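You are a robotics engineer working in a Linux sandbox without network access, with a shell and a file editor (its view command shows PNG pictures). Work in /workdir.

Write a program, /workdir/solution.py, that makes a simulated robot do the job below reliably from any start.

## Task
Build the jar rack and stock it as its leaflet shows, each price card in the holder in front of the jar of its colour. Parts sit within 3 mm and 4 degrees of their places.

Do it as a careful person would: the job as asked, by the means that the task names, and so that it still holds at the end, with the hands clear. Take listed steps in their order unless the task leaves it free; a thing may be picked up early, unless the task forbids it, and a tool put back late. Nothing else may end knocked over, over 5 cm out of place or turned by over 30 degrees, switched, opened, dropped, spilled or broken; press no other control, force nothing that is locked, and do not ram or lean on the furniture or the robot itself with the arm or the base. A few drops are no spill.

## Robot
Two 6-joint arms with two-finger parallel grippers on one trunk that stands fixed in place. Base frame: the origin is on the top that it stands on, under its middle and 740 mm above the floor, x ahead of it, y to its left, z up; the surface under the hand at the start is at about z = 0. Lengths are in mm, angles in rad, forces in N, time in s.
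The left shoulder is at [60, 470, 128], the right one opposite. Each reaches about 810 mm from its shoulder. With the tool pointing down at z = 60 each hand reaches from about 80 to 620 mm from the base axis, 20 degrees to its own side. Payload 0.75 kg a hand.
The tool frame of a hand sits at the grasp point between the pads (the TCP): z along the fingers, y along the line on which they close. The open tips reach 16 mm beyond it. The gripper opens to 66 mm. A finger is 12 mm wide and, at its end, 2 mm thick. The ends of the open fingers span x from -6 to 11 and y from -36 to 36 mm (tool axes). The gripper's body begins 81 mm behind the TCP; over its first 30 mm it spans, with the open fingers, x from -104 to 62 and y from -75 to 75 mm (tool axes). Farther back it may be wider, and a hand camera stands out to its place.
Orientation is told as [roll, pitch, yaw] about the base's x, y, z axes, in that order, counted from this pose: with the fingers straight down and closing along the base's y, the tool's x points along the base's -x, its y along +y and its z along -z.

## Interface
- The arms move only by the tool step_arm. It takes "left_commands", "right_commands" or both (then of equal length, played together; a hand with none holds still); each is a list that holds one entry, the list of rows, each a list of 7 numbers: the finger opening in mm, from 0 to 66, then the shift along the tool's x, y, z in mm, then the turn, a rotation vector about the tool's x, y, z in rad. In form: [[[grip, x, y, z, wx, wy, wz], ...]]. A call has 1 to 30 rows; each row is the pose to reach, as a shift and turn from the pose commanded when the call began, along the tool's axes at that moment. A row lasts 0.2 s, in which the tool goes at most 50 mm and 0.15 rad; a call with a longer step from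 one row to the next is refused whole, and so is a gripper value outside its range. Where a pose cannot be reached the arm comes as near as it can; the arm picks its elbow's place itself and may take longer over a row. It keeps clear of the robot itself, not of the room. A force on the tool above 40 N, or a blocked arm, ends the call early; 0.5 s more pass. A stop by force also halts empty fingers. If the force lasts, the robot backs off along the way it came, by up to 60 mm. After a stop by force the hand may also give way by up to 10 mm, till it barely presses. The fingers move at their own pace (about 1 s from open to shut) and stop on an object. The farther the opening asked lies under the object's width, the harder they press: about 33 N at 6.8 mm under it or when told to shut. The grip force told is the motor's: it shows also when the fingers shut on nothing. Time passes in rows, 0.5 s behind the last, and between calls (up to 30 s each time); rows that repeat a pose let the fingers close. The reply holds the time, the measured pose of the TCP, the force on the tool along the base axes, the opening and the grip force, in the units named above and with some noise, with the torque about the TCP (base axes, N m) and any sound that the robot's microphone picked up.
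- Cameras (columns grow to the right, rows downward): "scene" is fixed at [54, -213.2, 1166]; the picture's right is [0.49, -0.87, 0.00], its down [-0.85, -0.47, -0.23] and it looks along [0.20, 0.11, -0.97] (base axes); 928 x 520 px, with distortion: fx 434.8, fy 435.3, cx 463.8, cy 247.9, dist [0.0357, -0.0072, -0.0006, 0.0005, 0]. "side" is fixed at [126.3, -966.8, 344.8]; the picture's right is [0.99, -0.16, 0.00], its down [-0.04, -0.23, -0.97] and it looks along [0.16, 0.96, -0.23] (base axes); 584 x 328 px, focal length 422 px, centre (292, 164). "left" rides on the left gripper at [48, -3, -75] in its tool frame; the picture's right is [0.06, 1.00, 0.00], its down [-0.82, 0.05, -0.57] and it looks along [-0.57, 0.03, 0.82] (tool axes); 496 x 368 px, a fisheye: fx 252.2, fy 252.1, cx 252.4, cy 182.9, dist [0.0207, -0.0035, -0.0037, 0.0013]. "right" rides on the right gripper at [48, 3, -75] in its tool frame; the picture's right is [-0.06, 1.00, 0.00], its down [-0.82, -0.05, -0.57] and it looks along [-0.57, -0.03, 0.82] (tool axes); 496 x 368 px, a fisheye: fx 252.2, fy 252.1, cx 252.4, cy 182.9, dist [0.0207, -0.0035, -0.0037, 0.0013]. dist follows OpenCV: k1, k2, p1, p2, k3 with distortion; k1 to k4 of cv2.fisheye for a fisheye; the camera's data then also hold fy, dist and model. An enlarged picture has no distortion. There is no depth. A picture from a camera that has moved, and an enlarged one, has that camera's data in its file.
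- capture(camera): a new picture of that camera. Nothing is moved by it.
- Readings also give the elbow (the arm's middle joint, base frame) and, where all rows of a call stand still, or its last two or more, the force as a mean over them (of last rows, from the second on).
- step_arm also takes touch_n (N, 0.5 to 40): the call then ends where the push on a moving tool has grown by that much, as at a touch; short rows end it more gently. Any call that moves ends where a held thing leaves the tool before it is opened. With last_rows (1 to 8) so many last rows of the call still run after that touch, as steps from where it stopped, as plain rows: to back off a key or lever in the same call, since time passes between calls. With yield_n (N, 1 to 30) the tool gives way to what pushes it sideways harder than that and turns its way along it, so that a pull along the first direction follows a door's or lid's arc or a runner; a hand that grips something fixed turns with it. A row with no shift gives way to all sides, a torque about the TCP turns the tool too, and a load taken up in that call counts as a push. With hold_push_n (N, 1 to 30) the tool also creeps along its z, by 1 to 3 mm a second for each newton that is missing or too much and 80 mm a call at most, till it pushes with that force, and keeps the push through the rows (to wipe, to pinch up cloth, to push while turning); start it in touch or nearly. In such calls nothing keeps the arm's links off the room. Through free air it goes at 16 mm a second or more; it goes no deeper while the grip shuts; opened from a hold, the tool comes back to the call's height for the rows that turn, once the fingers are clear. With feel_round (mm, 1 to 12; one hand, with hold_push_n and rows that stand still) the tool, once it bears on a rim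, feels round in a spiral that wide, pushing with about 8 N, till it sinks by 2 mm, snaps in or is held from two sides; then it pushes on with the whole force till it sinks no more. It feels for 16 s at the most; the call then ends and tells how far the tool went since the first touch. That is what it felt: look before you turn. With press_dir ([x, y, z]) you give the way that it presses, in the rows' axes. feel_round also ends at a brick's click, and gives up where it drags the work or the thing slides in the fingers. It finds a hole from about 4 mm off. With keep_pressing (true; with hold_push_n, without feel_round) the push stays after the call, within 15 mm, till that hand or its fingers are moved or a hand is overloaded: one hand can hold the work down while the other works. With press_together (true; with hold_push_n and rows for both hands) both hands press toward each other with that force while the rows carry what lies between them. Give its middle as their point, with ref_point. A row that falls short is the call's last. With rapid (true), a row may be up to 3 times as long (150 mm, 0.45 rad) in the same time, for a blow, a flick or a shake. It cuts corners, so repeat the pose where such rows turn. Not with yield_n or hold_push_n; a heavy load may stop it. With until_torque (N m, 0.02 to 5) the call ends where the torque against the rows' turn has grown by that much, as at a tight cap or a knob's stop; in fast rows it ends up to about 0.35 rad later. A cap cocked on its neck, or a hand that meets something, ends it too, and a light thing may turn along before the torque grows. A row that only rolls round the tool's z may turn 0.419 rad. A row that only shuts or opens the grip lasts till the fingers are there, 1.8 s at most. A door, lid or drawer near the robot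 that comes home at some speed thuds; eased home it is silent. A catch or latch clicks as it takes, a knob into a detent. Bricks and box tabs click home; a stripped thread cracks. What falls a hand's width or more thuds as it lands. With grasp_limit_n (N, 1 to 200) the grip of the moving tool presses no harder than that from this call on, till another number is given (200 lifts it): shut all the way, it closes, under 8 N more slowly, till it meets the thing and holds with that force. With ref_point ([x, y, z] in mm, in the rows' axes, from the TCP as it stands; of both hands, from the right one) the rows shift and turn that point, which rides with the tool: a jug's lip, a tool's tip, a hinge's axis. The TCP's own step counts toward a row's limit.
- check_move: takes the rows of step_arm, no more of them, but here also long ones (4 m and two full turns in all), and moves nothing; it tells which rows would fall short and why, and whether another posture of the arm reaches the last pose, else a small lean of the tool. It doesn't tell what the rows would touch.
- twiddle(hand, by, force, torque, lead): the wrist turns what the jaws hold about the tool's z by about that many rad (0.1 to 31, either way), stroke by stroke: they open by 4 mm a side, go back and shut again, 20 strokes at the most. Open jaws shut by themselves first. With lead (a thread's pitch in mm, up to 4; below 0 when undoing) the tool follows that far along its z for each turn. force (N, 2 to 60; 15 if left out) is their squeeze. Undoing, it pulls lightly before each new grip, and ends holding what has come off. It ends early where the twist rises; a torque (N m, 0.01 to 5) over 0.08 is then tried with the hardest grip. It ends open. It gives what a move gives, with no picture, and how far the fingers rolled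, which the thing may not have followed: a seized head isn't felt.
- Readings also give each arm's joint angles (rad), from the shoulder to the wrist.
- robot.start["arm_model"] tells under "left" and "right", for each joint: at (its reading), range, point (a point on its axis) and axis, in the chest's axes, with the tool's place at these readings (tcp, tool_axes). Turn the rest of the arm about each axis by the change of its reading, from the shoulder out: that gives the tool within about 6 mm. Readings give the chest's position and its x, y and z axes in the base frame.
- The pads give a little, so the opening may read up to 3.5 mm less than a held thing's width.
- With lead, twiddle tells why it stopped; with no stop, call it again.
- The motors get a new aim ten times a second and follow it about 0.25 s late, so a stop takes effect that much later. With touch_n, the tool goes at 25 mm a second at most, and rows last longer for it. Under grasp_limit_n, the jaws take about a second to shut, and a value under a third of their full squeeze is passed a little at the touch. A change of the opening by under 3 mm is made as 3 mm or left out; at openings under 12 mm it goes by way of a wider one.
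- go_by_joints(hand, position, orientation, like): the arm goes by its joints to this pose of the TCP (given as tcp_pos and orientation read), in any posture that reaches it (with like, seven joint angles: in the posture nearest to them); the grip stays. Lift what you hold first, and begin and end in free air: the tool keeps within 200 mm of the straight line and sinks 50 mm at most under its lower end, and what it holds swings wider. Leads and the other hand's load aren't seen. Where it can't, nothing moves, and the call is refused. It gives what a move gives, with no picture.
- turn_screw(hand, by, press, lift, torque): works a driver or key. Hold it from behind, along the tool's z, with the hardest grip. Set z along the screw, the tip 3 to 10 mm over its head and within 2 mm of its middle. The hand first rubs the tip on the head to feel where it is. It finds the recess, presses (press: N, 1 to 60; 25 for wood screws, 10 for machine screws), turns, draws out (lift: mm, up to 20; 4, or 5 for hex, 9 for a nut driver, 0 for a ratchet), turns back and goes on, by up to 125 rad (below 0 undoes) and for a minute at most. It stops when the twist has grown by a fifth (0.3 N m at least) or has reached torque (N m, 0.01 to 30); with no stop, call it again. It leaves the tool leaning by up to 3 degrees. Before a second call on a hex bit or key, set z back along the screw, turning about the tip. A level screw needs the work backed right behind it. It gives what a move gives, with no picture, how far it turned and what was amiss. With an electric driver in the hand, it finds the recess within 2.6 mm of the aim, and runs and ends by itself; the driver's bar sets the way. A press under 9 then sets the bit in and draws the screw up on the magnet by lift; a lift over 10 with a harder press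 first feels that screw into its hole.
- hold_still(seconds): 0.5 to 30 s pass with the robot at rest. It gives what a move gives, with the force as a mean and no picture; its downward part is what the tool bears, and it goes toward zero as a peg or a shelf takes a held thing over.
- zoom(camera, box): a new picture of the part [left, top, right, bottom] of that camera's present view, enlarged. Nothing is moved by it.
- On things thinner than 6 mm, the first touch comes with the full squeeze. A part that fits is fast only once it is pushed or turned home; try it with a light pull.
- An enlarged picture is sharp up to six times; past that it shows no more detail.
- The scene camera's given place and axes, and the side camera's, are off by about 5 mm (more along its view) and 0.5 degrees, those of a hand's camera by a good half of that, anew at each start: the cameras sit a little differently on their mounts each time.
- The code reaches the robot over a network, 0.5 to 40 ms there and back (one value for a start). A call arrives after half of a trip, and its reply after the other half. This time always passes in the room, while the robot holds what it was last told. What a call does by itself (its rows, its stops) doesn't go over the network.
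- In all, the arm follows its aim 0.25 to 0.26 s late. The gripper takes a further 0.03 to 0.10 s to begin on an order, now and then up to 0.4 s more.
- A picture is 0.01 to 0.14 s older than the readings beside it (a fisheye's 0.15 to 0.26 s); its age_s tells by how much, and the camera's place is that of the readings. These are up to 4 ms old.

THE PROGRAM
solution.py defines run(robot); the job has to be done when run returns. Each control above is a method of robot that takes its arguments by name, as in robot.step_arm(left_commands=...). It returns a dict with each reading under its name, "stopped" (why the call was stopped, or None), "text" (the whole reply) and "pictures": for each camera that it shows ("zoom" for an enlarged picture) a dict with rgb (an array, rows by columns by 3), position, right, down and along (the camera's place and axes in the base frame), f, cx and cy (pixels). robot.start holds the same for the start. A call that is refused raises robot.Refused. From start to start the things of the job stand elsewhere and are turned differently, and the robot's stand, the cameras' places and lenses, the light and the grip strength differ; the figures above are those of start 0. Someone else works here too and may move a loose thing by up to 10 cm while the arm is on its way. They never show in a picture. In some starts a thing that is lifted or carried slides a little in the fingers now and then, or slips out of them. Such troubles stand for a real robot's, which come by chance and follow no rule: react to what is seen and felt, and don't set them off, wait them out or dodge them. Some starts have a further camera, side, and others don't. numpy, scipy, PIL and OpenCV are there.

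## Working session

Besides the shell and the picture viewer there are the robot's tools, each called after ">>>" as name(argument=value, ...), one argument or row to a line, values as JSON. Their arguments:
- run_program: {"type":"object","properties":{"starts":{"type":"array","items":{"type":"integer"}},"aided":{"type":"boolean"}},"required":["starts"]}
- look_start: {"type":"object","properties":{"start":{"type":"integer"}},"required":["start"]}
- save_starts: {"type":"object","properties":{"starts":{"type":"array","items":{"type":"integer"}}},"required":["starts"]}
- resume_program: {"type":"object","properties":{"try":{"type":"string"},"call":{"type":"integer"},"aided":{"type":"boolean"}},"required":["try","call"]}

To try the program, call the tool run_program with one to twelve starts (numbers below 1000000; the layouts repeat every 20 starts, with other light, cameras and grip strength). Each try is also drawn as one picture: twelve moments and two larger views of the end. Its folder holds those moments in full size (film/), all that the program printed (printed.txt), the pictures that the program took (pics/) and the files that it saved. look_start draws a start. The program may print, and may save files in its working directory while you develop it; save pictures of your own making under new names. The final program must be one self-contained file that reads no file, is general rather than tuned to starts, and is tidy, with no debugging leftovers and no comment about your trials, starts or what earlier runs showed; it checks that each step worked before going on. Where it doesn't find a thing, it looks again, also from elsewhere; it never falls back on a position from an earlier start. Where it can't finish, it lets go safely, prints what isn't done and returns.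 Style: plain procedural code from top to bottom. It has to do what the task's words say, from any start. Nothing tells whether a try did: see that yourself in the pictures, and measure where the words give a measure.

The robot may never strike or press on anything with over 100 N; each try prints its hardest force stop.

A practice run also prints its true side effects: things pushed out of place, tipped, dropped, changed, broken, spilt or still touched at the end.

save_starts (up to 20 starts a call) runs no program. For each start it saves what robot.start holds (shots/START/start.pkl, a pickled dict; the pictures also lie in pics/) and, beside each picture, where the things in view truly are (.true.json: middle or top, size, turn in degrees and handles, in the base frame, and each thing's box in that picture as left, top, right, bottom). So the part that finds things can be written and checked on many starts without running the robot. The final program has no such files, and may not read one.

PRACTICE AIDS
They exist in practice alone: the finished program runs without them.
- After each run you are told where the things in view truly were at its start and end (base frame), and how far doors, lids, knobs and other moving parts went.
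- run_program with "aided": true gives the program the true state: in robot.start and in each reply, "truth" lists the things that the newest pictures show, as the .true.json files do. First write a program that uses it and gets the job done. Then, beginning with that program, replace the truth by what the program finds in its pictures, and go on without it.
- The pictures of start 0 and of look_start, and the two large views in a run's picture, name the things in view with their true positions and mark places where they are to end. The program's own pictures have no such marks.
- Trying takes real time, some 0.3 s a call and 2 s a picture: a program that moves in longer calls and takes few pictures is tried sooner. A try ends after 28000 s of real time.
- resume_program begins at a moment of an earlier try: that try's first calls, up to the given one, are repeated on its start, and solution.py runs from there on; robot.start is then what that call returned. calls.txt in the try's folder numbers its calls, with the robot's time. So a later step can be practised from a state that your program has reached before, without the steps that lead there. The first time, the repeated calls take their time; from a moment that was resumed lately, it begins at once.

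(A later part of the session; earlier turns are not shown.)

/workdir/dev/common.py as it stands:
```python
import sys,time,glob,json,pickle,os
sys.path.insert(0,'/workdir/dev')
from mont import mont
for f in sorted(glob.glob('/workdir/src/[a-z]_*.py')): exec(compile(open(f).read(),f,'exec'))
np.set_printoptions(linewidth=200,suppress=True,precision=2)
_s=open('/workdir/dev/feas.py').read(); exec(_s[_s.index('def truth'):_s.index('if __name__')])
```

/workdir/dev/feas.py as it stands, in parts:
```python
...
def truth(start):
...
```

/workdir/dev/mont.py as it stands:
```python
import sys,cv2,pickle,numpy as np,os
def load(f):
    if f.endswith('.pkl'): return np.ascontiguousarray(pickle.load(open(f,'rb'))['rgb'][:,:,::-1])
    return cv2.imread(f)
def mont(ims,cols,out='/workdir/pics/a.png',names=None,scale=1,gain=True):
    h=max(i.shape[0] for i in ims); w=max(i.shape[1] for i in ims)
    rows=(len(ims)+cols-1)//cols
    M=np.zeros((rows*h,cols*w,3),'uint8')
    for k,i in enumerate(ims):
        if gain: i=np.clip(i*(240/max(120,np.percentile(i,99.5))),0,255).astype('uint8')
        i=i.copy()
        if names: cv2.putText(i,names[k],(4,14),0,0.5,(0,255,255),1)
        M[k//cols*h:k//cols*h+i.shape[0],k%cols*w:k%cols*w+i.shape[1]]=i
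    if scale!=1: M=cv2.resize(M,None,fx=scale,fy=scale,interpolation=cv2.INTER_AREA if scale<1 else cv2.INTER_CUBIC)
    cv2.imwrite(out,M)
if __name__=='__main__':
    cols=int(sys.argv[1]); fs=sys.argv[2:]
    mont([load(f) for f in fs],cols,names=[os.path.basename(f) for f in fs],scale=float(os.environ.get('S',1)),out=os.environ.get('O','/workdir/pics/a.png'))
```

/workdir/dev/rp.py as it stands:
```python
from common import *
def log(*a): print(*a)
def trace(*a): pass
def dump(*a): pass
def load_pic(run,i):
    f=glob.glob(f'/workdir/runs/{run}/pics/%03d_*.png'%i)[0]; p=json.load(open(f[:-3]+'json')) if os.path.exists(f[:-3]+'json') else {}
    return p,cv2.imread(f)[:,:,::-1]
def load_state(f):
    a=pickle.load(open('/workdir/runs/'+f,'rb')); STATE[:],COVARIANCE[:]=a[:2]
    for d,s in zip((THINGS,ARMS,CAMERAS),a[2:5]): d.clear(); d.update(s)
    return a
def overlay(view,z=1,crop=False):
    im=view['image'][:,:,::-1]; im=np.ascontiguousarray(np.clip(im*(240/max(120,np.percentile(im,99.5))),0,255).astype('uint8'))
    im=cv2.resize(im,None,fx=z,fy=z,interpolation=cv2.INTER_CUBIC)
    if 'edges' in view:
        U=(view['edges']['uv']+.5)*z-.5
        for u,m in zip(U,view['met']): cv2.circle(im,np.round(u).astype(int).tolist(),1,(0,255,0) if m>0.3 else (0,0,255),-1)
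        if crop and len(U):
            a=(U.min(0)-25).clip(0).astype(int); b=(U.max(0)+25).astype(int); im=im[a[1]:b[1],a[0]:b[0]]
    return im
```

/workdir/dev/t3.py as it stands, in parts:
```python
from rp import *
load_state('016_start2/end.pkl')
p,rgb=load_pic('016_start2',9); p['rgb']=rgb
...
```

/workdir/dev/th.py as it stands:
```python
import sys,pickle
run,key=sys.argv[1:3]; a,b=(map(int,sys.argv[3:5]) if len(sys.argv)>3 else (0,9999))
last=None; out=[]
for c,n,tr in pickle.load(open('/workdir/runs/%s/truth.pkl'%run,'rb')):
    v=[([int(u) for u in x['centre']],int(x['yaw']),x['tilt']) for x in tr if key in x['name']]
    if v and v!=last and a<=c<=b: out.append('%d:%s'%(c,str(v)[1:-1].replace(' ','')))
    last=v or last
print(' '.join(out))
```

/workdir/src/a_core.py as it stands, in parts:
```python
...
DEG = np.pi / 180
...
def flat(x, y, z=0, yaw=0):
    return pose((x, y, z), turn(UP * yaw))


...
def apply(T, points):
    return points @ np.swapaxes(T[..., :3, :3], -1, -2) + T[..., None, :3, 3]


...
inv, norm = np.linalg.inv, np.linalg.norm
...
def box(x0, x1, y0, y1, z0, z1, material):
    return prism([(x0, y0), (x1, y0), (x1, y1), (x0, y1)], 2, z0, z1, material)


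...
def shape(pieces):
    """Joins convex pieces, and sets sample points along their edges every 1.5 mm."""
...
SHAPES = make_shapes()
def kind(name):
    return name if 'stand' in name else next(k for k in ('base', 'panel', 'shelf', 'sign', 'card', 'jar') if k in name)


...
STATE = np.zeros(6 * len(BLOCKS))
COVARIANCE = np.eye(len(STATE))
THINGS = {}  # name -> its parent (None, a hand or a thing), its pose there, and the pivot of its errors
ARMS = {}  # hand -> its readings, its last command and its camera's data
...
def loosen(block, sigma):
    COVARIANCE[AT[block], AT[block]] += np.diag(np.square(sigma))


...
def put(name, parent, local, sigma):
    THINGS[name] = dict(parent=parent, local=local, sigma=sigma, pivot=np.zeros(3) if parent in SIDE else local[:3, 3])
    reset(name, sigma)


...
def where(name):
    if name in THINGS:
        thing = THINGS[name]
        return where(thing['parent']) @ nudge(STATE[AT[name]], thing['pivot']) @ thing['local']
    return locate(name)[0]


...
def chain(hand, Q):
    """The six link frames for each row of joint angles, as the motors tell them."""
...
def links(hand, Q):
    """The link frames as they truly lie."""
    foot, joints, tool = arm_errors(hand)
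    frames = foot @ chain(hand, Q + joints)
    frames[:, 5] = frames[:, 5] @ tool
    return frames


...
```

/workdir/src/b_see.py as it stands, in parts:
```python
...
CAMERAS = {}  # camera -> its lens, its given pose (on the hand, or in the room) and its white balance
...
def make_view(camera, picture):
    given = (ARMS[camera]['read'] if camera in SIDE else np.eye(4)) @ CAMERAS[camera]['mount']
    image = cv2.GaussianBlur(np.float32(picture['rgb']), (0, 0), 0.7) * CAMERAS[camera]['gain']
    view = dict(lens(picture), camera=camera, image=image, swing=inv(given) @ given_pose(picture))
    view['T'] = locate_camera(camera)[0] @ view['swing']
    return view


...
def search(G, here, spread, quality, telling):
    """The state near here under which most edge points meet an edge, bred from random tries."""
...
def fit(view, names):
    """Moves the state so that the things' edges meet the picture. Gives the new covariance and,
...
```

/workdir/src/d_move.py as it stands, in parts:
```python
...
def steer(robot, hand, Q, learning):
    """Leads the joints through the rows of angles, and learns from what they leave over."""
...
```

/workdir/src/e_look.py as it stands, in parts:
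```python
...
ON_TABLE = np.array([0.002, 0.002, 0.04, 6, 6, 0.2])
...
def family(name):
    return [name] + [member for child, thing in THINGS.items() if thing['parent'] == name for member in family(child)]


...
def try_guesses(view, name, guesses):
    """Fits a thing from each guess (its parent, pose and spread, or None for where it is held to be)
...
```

View /workdir/pics/a.png

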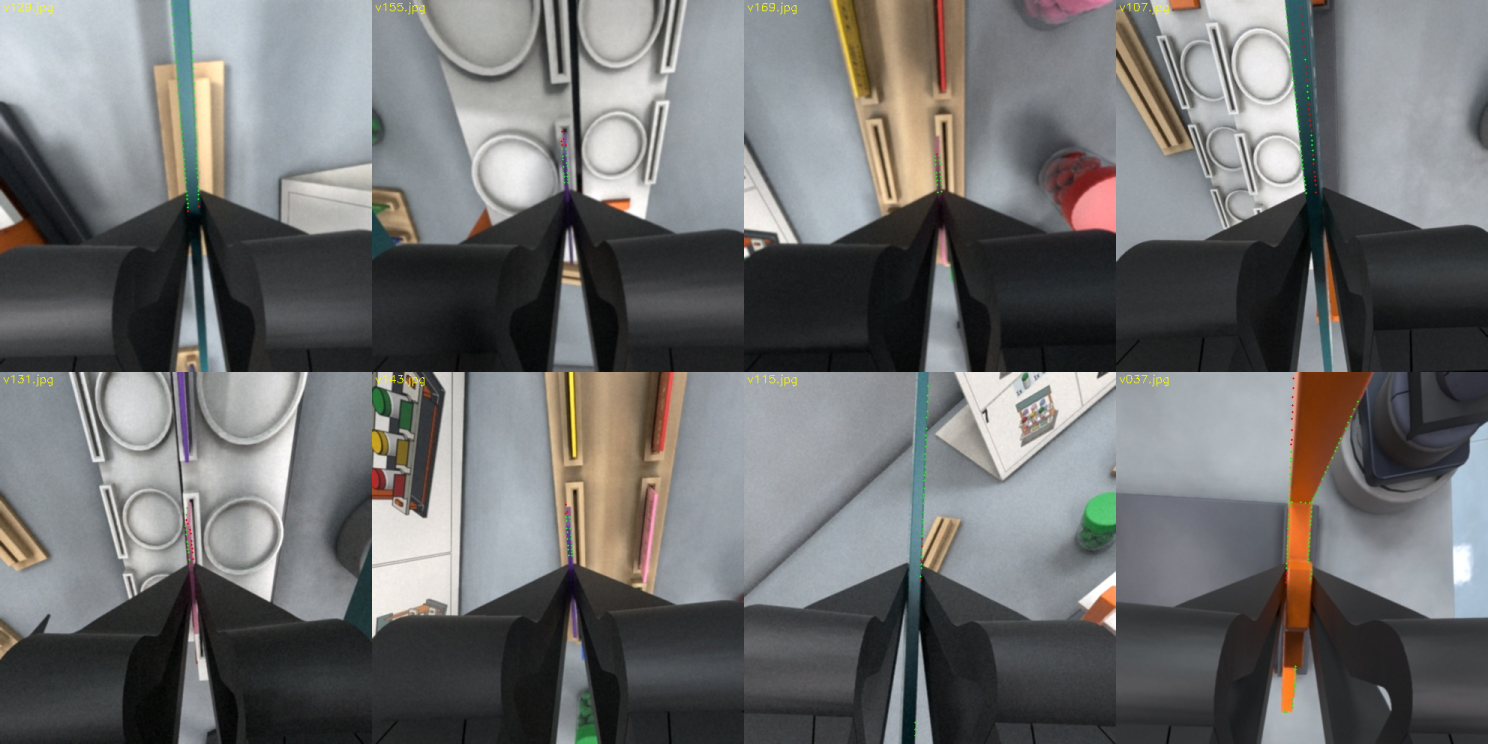

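```bash
cd /workdir; cat > dev/slid.py <<'EOF'
import sys; sys.path.insert(0,'/workdir/dev')
exec(open('/workdir/dev/rp.py').read())
# true centre of the held part in the (estimated) hand frame, printed where it changes
for run in sys.argv[1:]:
    load_state(run+'/end.pkl')
    tr=pickle.load(open(f'runs/{run}/truth.pkl','rb')); st=[s for s in pickle.load(open(f'runs/{run}/steer.pkl','rb')) if len(s)>7]
    calls=np.array([t[0] for t in tr]); prev=None; out=''
    for i,s in enumerate(st):
        hand,name,c,q=s[0],s[5],s[6]+1,s[7]
        if not name: continue
        k=np.flatnonzero(calls==c)
        if not len(k): continue
        key={'panel':'panel','shelf':'shelf','sign':'rack sign'}.get(kind(name)) or name.split()[0]+(' sweet' if 'jar' in name else ' price')
        T=links(hand,q)[0,5]
        C=[apply(inv(T),np.array([x['centre']],float))[0] for x in tr[k[0]][2] if key in x['name']]
        if not C: continue
        p=min(C,key=norm)
        if norm(p)>130: continue
        if prev is None or prev[0]!=(hand,name) or c-prev[2]>25:
            out+='\n %s %s'%(name,hand[0]) ; prev=[(hand,name),None,c]
        if prev[1] is None or norm((p-prev[1])[[0,2]])>3.5:
            out+=' %d:%s'%(c,np.round(p).astype(int).tolist()); prev[1]=p
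        prev[2]=c
    print(run,''.join('\n'+l.replace(', ',',') for l in out.split('\n') if l.count(':')>1))
EOF
python3 dev/slid.py $(cd runs; ls -d 024*) | cut -c1-260
```

```text
024_start0 
 panel 1 l 117:[-13,-1,-13] 129:[-15,1,-10]
024_start10 
 panel 1 l 133:[6,0,-22] 136:[-50,6,-77] 142:[1,2,-23]
 shelf 1 l 176:[-2,-1,10] 185:[3,3,11]
 shelf 2 l 220:[-1,-3,9] 225:[2,45,114] 230:[2,3,10]
 sign r 263:[24,2,18] 268:[25,-34,30] 275:[25,-3,19]
 purple card r 309:[3,2,24] 312:[50,-103,19] 316:[1,-2,24]
024_start11 
 panel 2 r 96:[68,-2,34] 100:[71,3,54]
 panel 1 r 161:[-61,8,20] 167:[-65,-3,64]
 shelf 1 l 197:[1,2,10] 200:[51,-60,-40] 205:[-4,2,10]
 shelf 2 r 266:[-4,1,10] 269:[-3,44,113] 274:[-3,1,10]
 purple card r 375:[1,5,26] 388:[-3,0,25]
024_start12 
024_start13 
024_start15 
 panel 2 l 69:[-12,-1,-4] 72:[-21,0,-12]
 panel 2 r 95:[66,15,22] 99:[62,1,63]
 shelf 2 l 283:[1,-2,10] 286:[1,0,14]
 shelf 2 r 320:[0,2,10] 323:[-19,-18,-103] 328:[1,-2,16]
024_start2 
 panel 2 l 71:[0,-3,-23] 74:[0,-1,-34] 78:[1,0,-20]
 shelf 1 l 152:[-5,-3,10] 161:[-1,0,11]
 shelf 2 l 197:[-1,-3,11] 202:[-12,-42,113] 208:[-1,0,11]
 sign r 235:[7,-2,15] 240:[-30,5,-3] 249:[9,0,25]
 purple card r 288:[2,0,22] 291:[-1,0,26]
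 pink card r 334:[0,0,26] 348:[2,1,32]
 red card r 425:[-9,-1,24] 434:[-5,0,26]
 yellow card r 469:[-4,-1,19] 476:[0,-1,19]
 green card r 512:[3,1,25] 532:[7,-1,26]
 pink jar r 609:[-1,1,13] 612:[-5,-22,-9] 617:[-1,-1,12]
 green jar r 809:[1,0,23] 813:[2,-87,-25] 817:[2,-3,23]
 pink jar r 866:[2,-2,24] 869:[-29,-30,-45] 873:[2,0,26]
 green jar l 951:[-1,-1,11] 954:[-25,24,-79] 959:[-1,2,11]
 green jar l 1008:[-5,-1,11] 1009:[-24,-3,84] 1030:[-3,2,11] 1033:[-77,17,-19] 1041:[-4,-1,11]
 yellow jar l 1193:[-3,2,26] 1196:[-43,22,21] 1200:[1,-1,17] 1202:[-3,0,26] 1233:[20,-3,-56] 1237:[0,-2,24]
024_start3 
 panel 2 l 71:[-13,-2,-18] 74:[-14,-3,-11]
 panel 1 l 110:[-7,-1,-21] 115:[-12,-4,-19]
 shelf 1 r 239:[-1,-2,10] 247:[1,1,14]
 shelf 2 l 304:[1,2,11] 307:[7,127,15] 312:[-3,0,10]
 shelf 2 r 338:[2,-2,10] 341:[22,-73,-65] 346:[1,2,11]
 purple card r 424:[2,0,23] 429:[-4,3,-13] 431:[2,-2,22]
 pink card r 474:[1,0,25] 477:[12,-2,-21] 483:[0,-2,24]
024_start4 
 panel 2 r 99:[47,30,27] 104:[57,3,70]
 panel 1 l 135:[-72,4,52] 138:[-76,10,45] 140:[-69,-3,54]
024_start5 
 panel 2 r 94:[3,30,-26] 100:[57,-2,70]
 panel 1 l 129:[3,-4,-21] 132:[-40,28,-74] 138:[1,2,-21]
 shelf 1 l 170:[2,-1,11] 179:[-4,-2,11]
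 sign r 250:[-20,0,15] 255:[-53,-55,0] 263:[-26,-1,15]
 purple card r 297:[4,2,25] 300:[32,-39,-1] 305:[-2,-1,23]
 pink card r 341:[-9,2,24] 344:[48,-35,-73] 350:[-15,0,23]
 red card r 448:[4,1,26] 451:[74,-35,10] 456:[-3,-1,24]
 yellow card r 487:[-7,-2,22] 490:[-92,58,-39]
024_start8 
 red card r 420:[8,2,23] 425:[-10,38,-53] 427:[9,-1,18]
 yellow card r 462:[-4,-5,21] 477:[-5,-1,18]
 purple jar r 566:[3,2,23] 569:[-5,1,10] 574:[1,1,21] 578:[-20,-8,13] 580:[-2,1,19] 587:[-4,2,16] 605:[-4,1,12]
024_start9 
```

```bash
cd /workdir; grep -B4 -m1 "SETBACK" runs/024_start4/log.txt | cut -c1-420; echo; grep -A8 -m1 "SETBACK" runs/024_start4/log.txt | cut -c1-220 | tail -6; echo; grep -B3 -m1 "SETBACK" runs/024_start9/log.txt | cut -c1-420; echo; head -30 runs/024_start13/log.txt | grep -v " pic " | cut -c1-150; grep -v " pic " runs/024_start12/log.txt | head -24| cut -c1-150
```

```text
 168  320    pic 59 left f230 shelf1 0.93/154 shelf2 0.93/50
 169  321    pic 60 scene f1472 base 0.91/12 panelst 0.90/81 shelf1 0.94/79 shelf2 0.94/170
 169  321 inspect shelf 1 [0.9, 233.0] [0.7 0.7 0.6]
 170  322    move left 6 None ["left hand out of reach, approached as far as the arm can: row 3 (row 3: the arm would meet the robot's body; short by 6.0 mm and 0.0 rad)"]
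 170  322 SETBACK the left hand was stopped on its way steer

 183  343    pic 63 scene f1472 base 0.92/11 panelst 0.91/72 shelf1 0.94/119 shelf2 0.94/170
 183  343 plan shelf 1 4.58 left [ 3.5  0.  18.1]
 185  346    move left 20 None ["left hand out of reach, approached as far as the arm can: row 19 (row 19: the arm would meet the robot's body; short by 8.0 mm and 0.0 rad)"]
 186  347    move left 3 None ["left hand out of reach, approached as far as the arm can: row 2 (row 2: the arm would meet the robot's body; short by 5.0 mm and 0.0 rad)"]
 187  348    move left 3 None ["left hand out of reach, approached as far as the arm can: row 2 (row 2: the arm would meet the robot's body; short by 3.0 mm and 0.0 rad)"]
 188  348    pic 64 left f229 shelf1 0.94/154 shelf2 0.92/47

  91  197 gap 7.1
  93  199    move left 4 None ['left hand out of reach, approached as far as the arm can: row 2 (row 2: the arm would meet the other arm; short by 6.0 mm and 0.0 rad)']
  94  200    move left 7 None ['left hand out of reach, approached as far as the arm can: row 2 (row 2: the arm would meet the other arm; short by 3.0 mm and 0.0 rad)']
  94  200 SETBACK the left hand was stopped on its way steer

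   6   10 find base 0.21/314 0.20/352
   7   11 find base 0.17/280 0.13/321
   8   13 find base 0.20/313 0.21/316
   9   15 find panel stand 0.38/252 0.82/346
  10   16 find card stand 0.46/300
  11   18 find sign stand 0.73/304
  12   20 find shelf 1 0.92/287 0.66/282
  13   22 find shelf 2 0.67/197 0.89/211
  14   23 find purple jar 0.56/31
  15   24 find pink jar 0.87/29
  16   25 find blue jar 0.52/31
  17   27 find red jar 0.69/30
  18   27 find yellow jar 0.88/32
  19   29 find green jar 0.53/29
  23   37 find base 0.16/300 0.16/302
  24   40 find base 0.04/215 0.02/304
  25   41 find base 0.14/354 0.14/353
  29   52 find base 0.04/323 0.03/361
  30   54 find base 0.00/314 0.01/342
  31   55 find base 0.16/299 0.16/302
  31   55 missing ['base']
   6    9 find base 0.74/347 0.37/399
   7   11 find panel stand 0.40/210 0.68/285
   8   13 find card stand 0.36/348
   9   14 find card stand 0.18/345
  10   16 find card stand 0.19/344
  11   17 find sign stand 0.15/358
  12   18 find sign stand 0.88/357
  13   20 find shelf 1 0.68/223 0.88/179
  14   22 find shelf 2 0.50/296 0.92/270
  15   24 find pink jar 0.90/33
  16   25 find blue jar 0.66/31
  17   26 find red jar 0.66/33
  18   27 find yellow jar 0.86/34
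  19   29 find green jar 0.55/34
  23   36 find purple jar 0.69/34
  27   47 find card stand 0.35/348
  28   49 find card stand 0.06/359
  29   51 find card stand 0.18/343
  29   51 missing ['card stand']
  68  150 Traceback (most recent call last):
  File "solution.py", line 1762, in run
    real_run(Counted(robot))
    ~~~~~~~~^^^^^^^^^^^^^^^^
  File "solution.py", line 1649, in run
```

```bash
cd /workdir; grep -h "move.*out of reach" runs/024*/log.txt runs/023*/log.txt | sed 's/.*(row [0-9]*: //; s/; short.*//' | sort | uniq -c; grep -c "out of reach, appr" runs/024*/log.txt; ls runs/024_start13/pics | head -12 | tr '\n' ' '; S=0.8 python3 dev/mont.py 2 $(ls runs/024_start13/pics/*scene.png | sed -n 2p) $(ls runs/024_start12/pics/*scene.png | sed -n 2p)  $(ls runs/024_start13/pics/*zoom.png | sed -n 1p) $(ls runs/024_start12/pics/*zoom.png | sed -n 3p)
```

```text
      1 joint 5 at its end (1 is at the shoulder)
     10 the arm would meet the other arm
     20 the arm would meet the robot's body
runs/024_start0/log.txt:0
runs/024_start10/log.txt:0
runs/024_start11/log.txt:0
runs/024_start12/log.txt:0
runs/024_start13/log.txt:0
runs/024_start15/log.txt:0
runs/024_start2/log.txt:0
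runs/024_start3/log.txt:0
runs/024_start4/log.txt:20
runs/024_start5/log.txt:0
runs/024_start8/log.txt:1
runs/024_start9/log.txt:10
000_left.json 000_left.png 000_right.json 000_right.png 000_scene.json 000_scene.png 000_side.json 000_side.png 006_scene.json 006_scene.png 007_zoom.json 007_zoom.png 
```

View /workdir/pics/a.png

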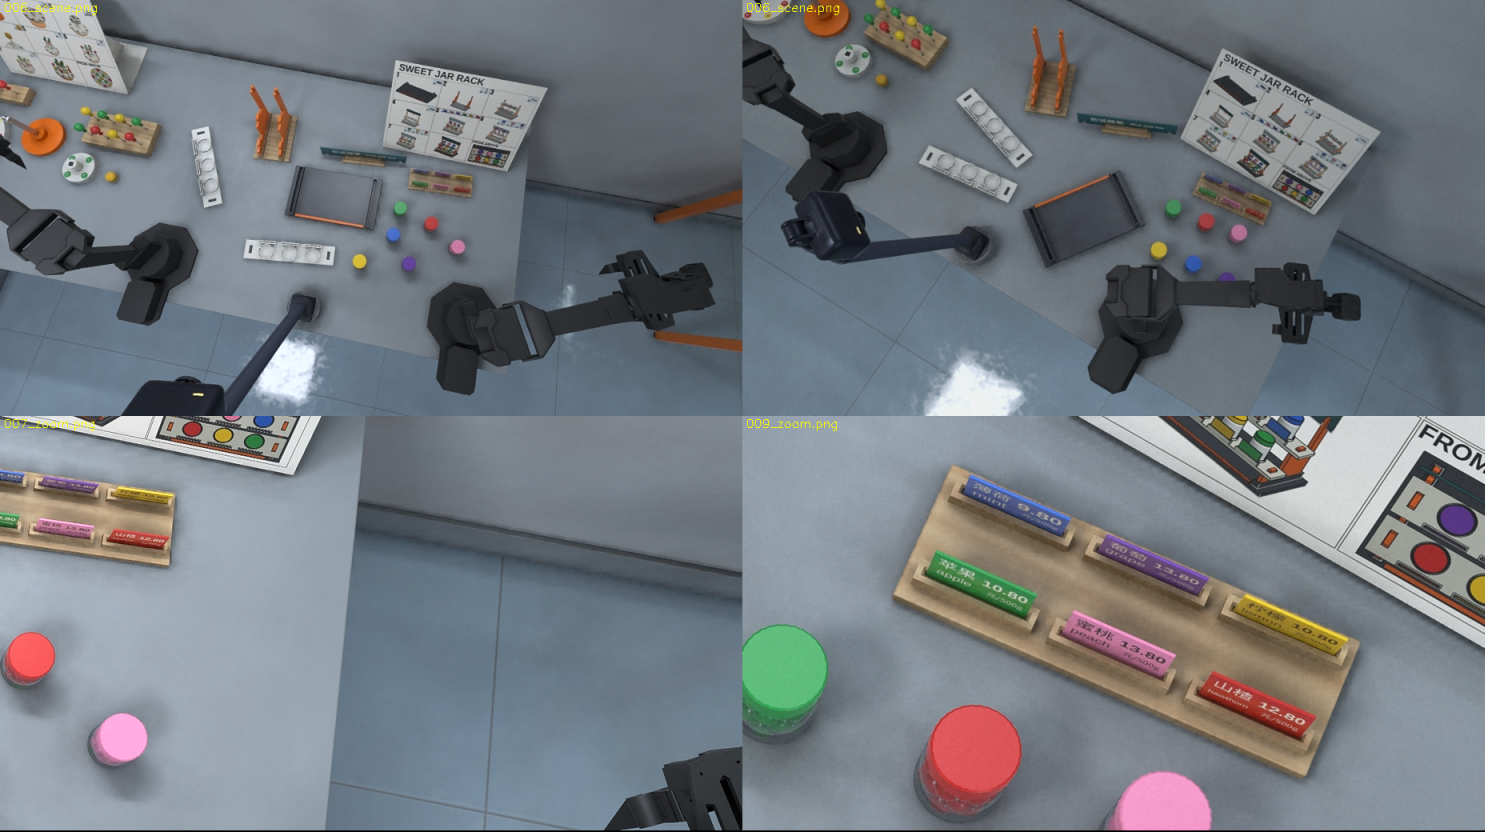

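```bash
cd /workdir; cat > /tmp/t3.py <<'EOF'
import sys; sys.path.insert(0,'/workdir/dev')
exec(open('/workdir/dev/rp.py').read())
ims=[]
for run,k,T in (('024_start12',9,flat(464,-532,0,-85*DEG)),('024_start13',None,flat(468,-341,0,-87*DEG))):
    load_state(run+'/s001.pkl')
    if k is None: k=11
    p,rgb=load_pic(run,k); p['rgb']=rgb
    view=make_view('scene',p)
    print(CAMERAS['scene']['gain'])
    b=try_guesses(view,'card stand',[(None,T,ON_TABLE)]*3)
    if b is None: put('card stand',None,T,ON_TABLE)
    print(fit(view,['card stand'])[1],where('card stand')[:3,3]); ims.append(overlay(view))
cv2.imwrite('/workdir/pics/a.png',np.vstack(ims))
EOF
python3 /tmp/t3.py
```

```text
[1.05 0.99 0.96]
   0    1 find card stand 0.35/348 0.35/348 0.35/348
{'card stand': (np.float64(0.35081646773498987), np.float64(348.20000000000005))} [ 462.11 -533.81    0.  ]
[1.04 1.   0.96]
   0    1 find card stand 0.46/300 0.46/300 0.46/300
{'card stand': (np.float64(0.4603054648048695), np.float64(300.4))} [ 468.96 -340.74    0.  ]
```

View /workdir/pics/a.png

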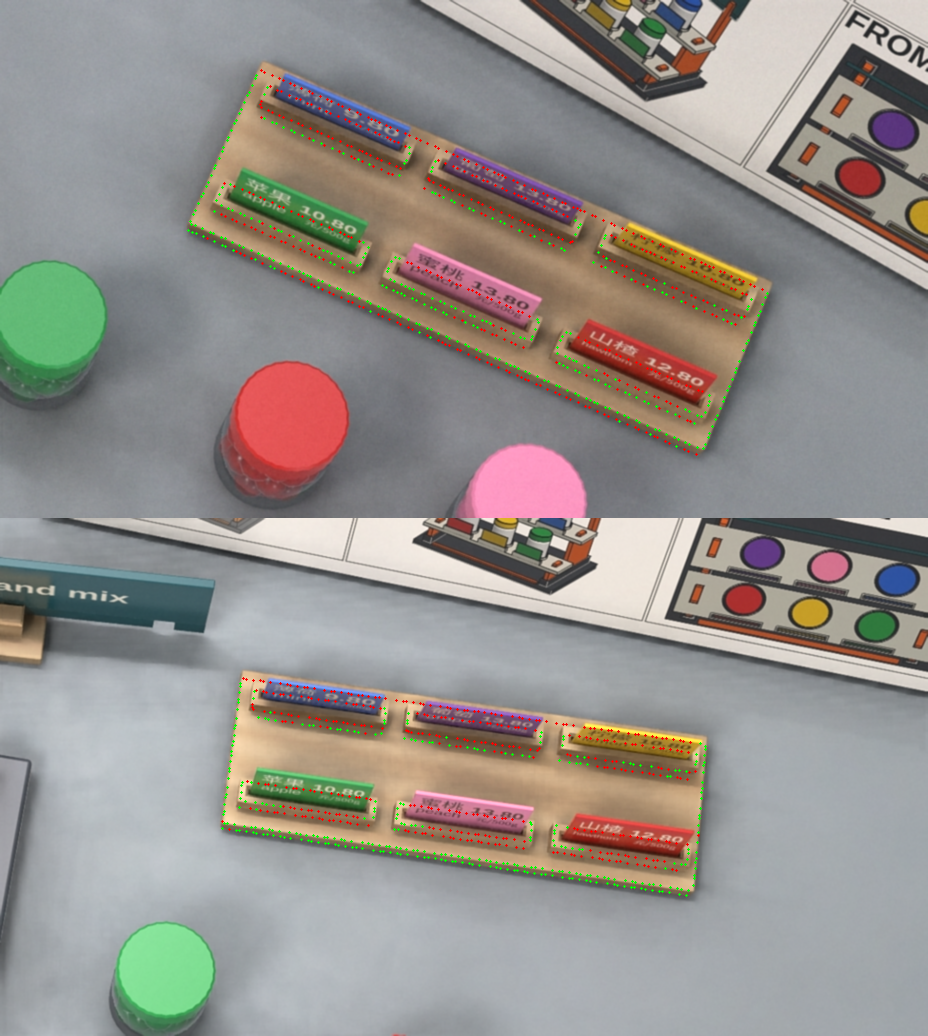

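```bash
cd /workdir; cat >> dev/rp.py <<'EOF'
_PF={}
def pic_files(run):
    if run not in _PF:
        calls=[int(l.split()[0]) for l in open(f'/workdir/runs/{run}/calls.txt') if l.split() and l.split()[-1] in('zoom','capture')]
        fs=[f for f in sorted(glob.glob(f'/workdir/runs/{run}/pics/*.png'),key=lambda f:int(os.path.basename(f).split('_')[0])) if not os.path.basename(f).startswith('000')]
        assert len(calls)==len(fs),(len(calls),len(fs))
        _PF[run]=dict(zip(calls,fs))
    return _PF[run]
def pic_log(run):
    return [(int(l.split()[3]),l.split()[4],float(l.split()[5][1:]),l) for l in open(f'/workdir/runs/{run}/log.txt') if l.split()[2:3]==['pic']]
def get_view(run,n,camera):
    a=load_state(f'{run}/s%03d.pkl'%n); f=pic_files(run)[a[6]]
    p=json.load(open(f[:-3]+'json')); p['rgb']=cv2.imread(f)[:,:,::-1]
    return make_view(camera,p)
EOF
cat > /tmp/t4.py <<'EOF'
import sys; sys.path.insert(0,'/workdir/dev')
exec(open('/workdir/dev/rp.py').read())
import re,random
random.seed(1)
S=[]
for run in ['024_start%d'%s for s in (2,3,5,8,10,11)]:
    c=[(n,cam) for n,cam,f,l in pic_log(run) if (m:=re.search(r'cardst [\d.]+/(\d+)',l)) and int(m.group(1))>110 and n>14]
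    random.shuffle(c); S+=[(run,n,cam) for n,cam in c if cam=='scene'][:2]+[(run,n,cam) for n,cam in c if cam!='scene'][:2]
print(len(S))
V=[]
for run,n,cam in S:
    v=get_view(run,n,cam); V.append((v,STATE.copy(),COVARIANCE.copy(),dict(THINGS),{h:dict(a) for h,a in ARMS.items()},dict(CAMERAS)))
def score(P,show=False):
    hx,y0,y1,h,ox,oy,oh=P
    SHAPES['card stand']=shape([box(-hx,hx,-y0,y1,0,h,'wood')]+[box(s*68-ox,s*68+ox,y-oy,y+oy,h,oh,'wood') for y in(-21,21) for s in(-1,0,1)])
    r=[];ims=[]
    for v,a,b,c,d,e in V:
        STATE[:],COVARIANCE[:]=a,b; THINGS.clear(); THINGS.update(c); ARMS.update(d); CAMERAS.update(e)
        loosen('card stand',[.002,.002,.005,.7,.7,.3])
        r.append(fit(v,family('card stand'))[1]['card stand'][0])
        if show: ims.append(overlay(v,1,True))
    return np.mean(r) if not show else (np.round(r,2),ims)
P=np.array([102.7,33.7,33.7,8,29,4.5,17.6]); best=score(P); print(best)
for step in (1.5,.7,.35):
    for i in range(7):
        for sg in (1,-1):
            ok=False
            while True:
                Q=P.copy(); Q[i]+=sg*step; s=score(Q)
                if s>best+.002: P,best,ok=Q,s,True
                else: break
            if ok: break
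    print(step,P,best,flush=True)
r,ims=score(P,True); print(r)
for i,im in enumerate(ims[:8]): cv2.imwrite('/tmp/o%d.png'%i,im)
EOF
time python3 /tmp/t4.py; S=0.7 python3 dev/mont.py 4 /tmp/o[0-7].png
```

```text
23
0.5017191307437551
1.5 [101.2  35.2  33.7   9.5  29.    4.5  19.1] 0.5917256237927759
0.7 [101.2  35.2  34.4   8.8  29.7   4.5  19.1] 0.6244667372473459
0.35 [102.25  35.2   34.4    8.8   29.7    4.5   19.1 ] 0.6587270744080181
[0.7  0.69 0.58 0.78 0.71 0.68 0.59 0.42 0.73 0.72 0.74 0.79 0.66 0.72 0.68 0.7  0.67 0.37 0.51 0.68 0.69 0.68 0.63]
real	1m40.518s
user	3m13.819s
sys	0m4.921s
```

View /workdir/pics/a.png

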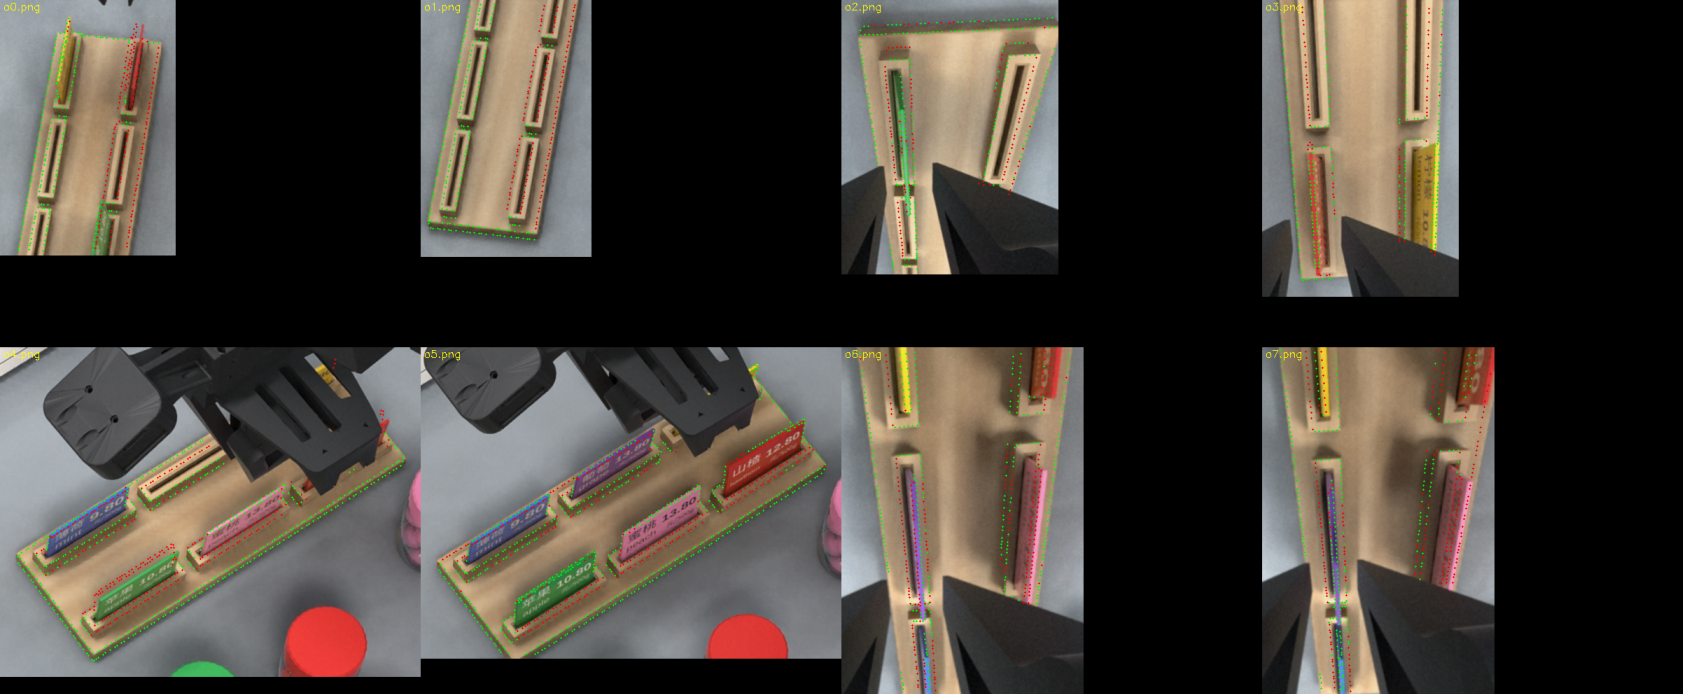

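```bash
cd /workdir; python3 - <<'EOF'
s=open('/tmp/t4.py').read()
s=s.replace("hx,y0,y1,h,ox,oy,oh=P","hx,y0,row,h,ox,oy,oh,pitch=P; y1=y0").replace("box(s*68-ox,s*68+ox,y-oy,y+oy,h,oh,'wood') for y in(-21,21)","box(s*pitch-ox,s*pitch+ox,y-oy,y+oy,h,oh,'wood') for y in(-row,row)")
s=s.replace("P=np.array([102.7,33.7,33.7,8,29,4.5,17.6])","P=np.array([102.5,35,22,8,29,4.5,18,68])").replace("for step in (1.5,.7,.35)","for step in (.7,.35,.2)").replace("range(7)","range(8)").replace("loosen('card stand',[.002,.002,.005,.7,.7,.3])","loosen('card stand',[.002,.002,.005,1,1,.5])\n        for m in family('card stand')[1:]: loosen(m,[.04,.01,.01,.5,1,.5])")
open('/tmp/t4.py','w').write(s)
EOF
time OMP_NUM_THREADS=1 python3 /tmp/t4.py; S=0.7 python3 dev/mont.py 4 /tmp/o[0-7].png; python3 dev/th.py 024_start3 "price" 0 380 | cut -c1-700
```

```text
23
0.6620490300276212
0.7 [101.8  35.   22.    8.   29.7   5.2  17.3  67.3] 0.7752153817532151
0.35 [102.15  35.35  22.35   8.    29.35   5.2   17.3   67.65] 0.8023959454325087
0.2 [102.15  35.35  22.35   8.    29.35   5.2   17.3   67.65] 0.8023959454325087
[0.81 0.85 0.83 0.87 0.75 0.71 0.77 0.72 0.81 0.82 0.88 0.84 0.82 0.82 0.86 0.91 0.75 0.81 0.63 0.8  0.76 0.79 0.84]
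1:([404,-488,25],-90,4),([447,-488,25],-90,4),([403,-352,25],-90,4),([446,-420,25],-90,4),([404,-420,25],-90,4)
real	1m56.602s
user	1m49.972s
sys	0m6.362s
```

View /workdir/pics/a.png

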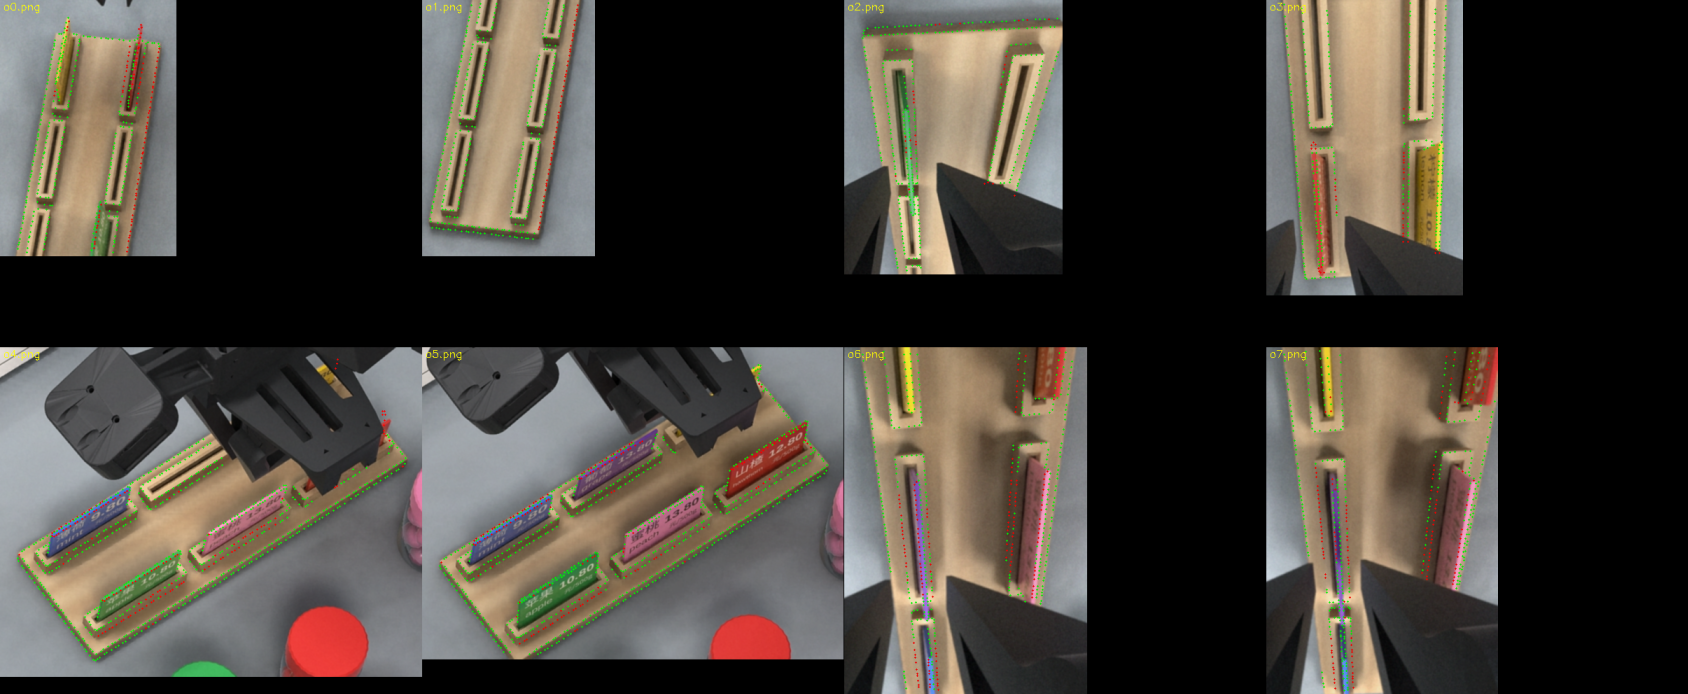

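```bash
cd /workdir; cat > /tmp/t5.py <<'EOF'
import sys; sys.path.insert(0,'/workdir/dev')
exec(open('/workdir/dev/rp.py').read())
for run,a,b in (('024_start4',160,200),('024_start9',84,100)):
    load_state(run+'/end.pkl')
    for s in pickle.load(open(f'runs/{run}/steer.pkl','rb')):
        if a<=s[6]<=b:
            h=s[0]; print(s[6]+1,h,'from',chain(h,s[1])[0,5,:3,3].round(),'aim',chain(h,s[3])[0,5,:3,3].round(),s[3], 'got',chain(h,s[7])[0,5,:3,3].round() if len(s)>7 else None)
EOF
python3 /tmp/t5.py; sed -n '/^ 16[0-9]/p' runs/024_start4/log.txt | cut -c1-120
```

```text
164 left from [338. 107. 215.] aim [212. 414.  61.] [-0.29 -0.41  2.69  0.57  1.12  0.85] got [211. 413.  84.]
166 left from [211. 413.  84.] aim [211. 413.  49.] [-0.28 -0.37  2.71  0.58  1.07  0.81] got [210. 413.  84.]
167 left from [210. 413.  84.] aim [210. 413.  40.] [-0.28 -0.34  2.73  0.59  1.03  0.79] got [210. 413.  84.]
170 left from [210. 413.  84.] aim [205. 404.  18.] [-0.22 -0.27  2.78  0.65  0.91  0.76] got None
172 left from [210. 410.  83.] aim [213. 421. 102.] [-0.33 -0.52  2.59  0.52  1.32  0.92] got [210. 419.  98.]
173 left from [210. 419.  98.] aim [216. 433. 126.] [-0.39 -0.55  2.52  0.49  1.42  0.91] got [215. 431. 123.]
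175 right from [173. -70. 212.] aim [170. -66. 239.] [ 1.36  0.25  1.21 -0.12  1.75 -1.1 ] got [170. -67. 233.]
176 right from [170. -67. 233.] aim [167. -65. 264.] [ 1.36  0.27  1.1  -0.11  1.84 -1.11] got [168. -66. 256.]
177 left from [216. 431. 123.] aim [186. 713. 297.] [-1.12 -0.28  1.64  0.03  1.76 -0.05] got [185. 711. 292.]
179 right from [168. -65. 257.] aim [ 181. -707.  290.] [-1.11 -0.28  1.66  0.02  1.78 -0.01] got [ 184. -708.  286.]
185 left from [185. 711. 290.] aim [212. 413.  60.] [-0.29 -0.41  2.69  0.57  1.12  0.84] got [213. 414.  82.]
186 left from [213. 414.  82.] aim [210. 413.  50.] [-0.28 -0.38  2.71  0.58  1.08  0.82] got [213. 414.  82.]
187 left from [213. 414.  82.] aim [209. 413.  41.] [-0.28 -0.35  2.73  0.59  1.04  0.8 ] got [212. 413.  82.]
190 left from [212. 413.  82.] aim [204. 404.  19.] [-0.22 -0.28  2.78  0.65  0.91  0.77] got None
192 left from [211. 409.  82.] aim [214. 420. 101.] [-0.33 -0.51  2.59  0.52  1.31  0.91] got [212. 419.  97.]
193 left from [212. 419.  97.] aim [216. 433. 124.] [-0.39 -0.54  2.52  0.5   1.42  0.9 ] got [214. 431. 120.]
194 left from [214. 431. 120.] aim [186. 713. 297.] [-1.12 -0.28  1.64  0.03  1.76 -0.05] got [188. 708. 293.]
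200 left from [187. 709. 292.] aim [212. 413.  60.] [-0.29 -0.41  2.69  0.57  1.12  0.84] got [212. 413.  82.]
201 left from [212. 413.  82.] aim [211. 414.  49.] [-0.29 -0.37  2.71  0.58  1.08  0.81] got [212. 413.  81.]
85 right from [ 224. -113.  282.] aim [ 228. -108.  266.] [ 1.16 -0.07  1.55 -0.04  1.35 -0.12] got [ 227. -108.  264.]
89 right from [ 227. -108.  264.] aim [ 231. -103.  250.] [ 1.16 -0.05  1.59 -0.05  1.3  -0.11] got [ 230. -103.  248.]
90 right from [ 230. -103.  248.] aim [ 232. -101.  245.] [ 1.16 -0.04  1.59 -0.05  1.29 -0.11] got [ 231. -101.  243.]
93 left from [248. -56. 172.] aim [251. -48. 215.] [1.16 0.43 1.07 0.18 1.27 2.36] got [248. -55. 177.]
94 left from [248. -55. 177.] aim [251. -35. 245.] [1.15 0.39 1.03 0.18 1.35 2.36] got None
96 left from [249. -55. 178.] aim [251. -47. 206.] [1.15 0.44 1.07 0.18 1.28 2.36] got [249. -55. 178.]
97 left from [249. -55. 178.] aim [252. -33. 240.] [1.14 0.4  1.02 0.18 1.37 2.36] got None
99 left from [249. -54. 179.] aim [251. -47. 207.] [1.15 0.44 1.07 0.18 1.28 2.36] got [249. -55. 179.]
100 left from [249. -55. 179.] aim [252. -33. 241.] [1.14 0.4  1.02 0.18 1.37 2.36] got None
 160  310    pic 57 scene f2881 base 0.68/106 panel1 0.91/42 signst 0.84/149 sign 0.64/107 shelf2 0.94/29
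 160  310 inspect panel 1 [0.7, 146.6] [0.3 0.2 0.2]
 160  310 seated panel 1 0.72 146.60 [ 0.3  0.1 -0. ] [-0.1  0.2 -1.3]
 161  311 CHECKPOINT
 162  312    pic 58 scene f480 base 0.51/74 panelst 0.85/52 panel1 0.92/7 panel2 0.72/10 cardst 0.56/59 signst 0.69/35 s
 162  312 plan shelf 1 4.24 left [ 3.5  0.  18.1]
 165  318    move left 3 None ["left hand out of reach, approached as far as the arm can: row 2 (row 2: the arm would me
 166  318    move left 3 None ["left hand out of reach, approached as far as the arm can: row 2 (row 2: the arm would me
 167  319    move left 3 None ["left hand out of reach, approached as far as the arm can: row 3 (row 3: the arm would me
 168  320    pic 59 left f230 shelf1 0.93/154 shelf2 0.93/50
 169  321    pic 60 scene f1472 base 0.91/12 panelst 0.90/81 shelf1 0.94/79 shelf2 0.94/170
 169  321 inspect shelf 1 [0.9, 233.0] [0.7 0.7 0.6]
```

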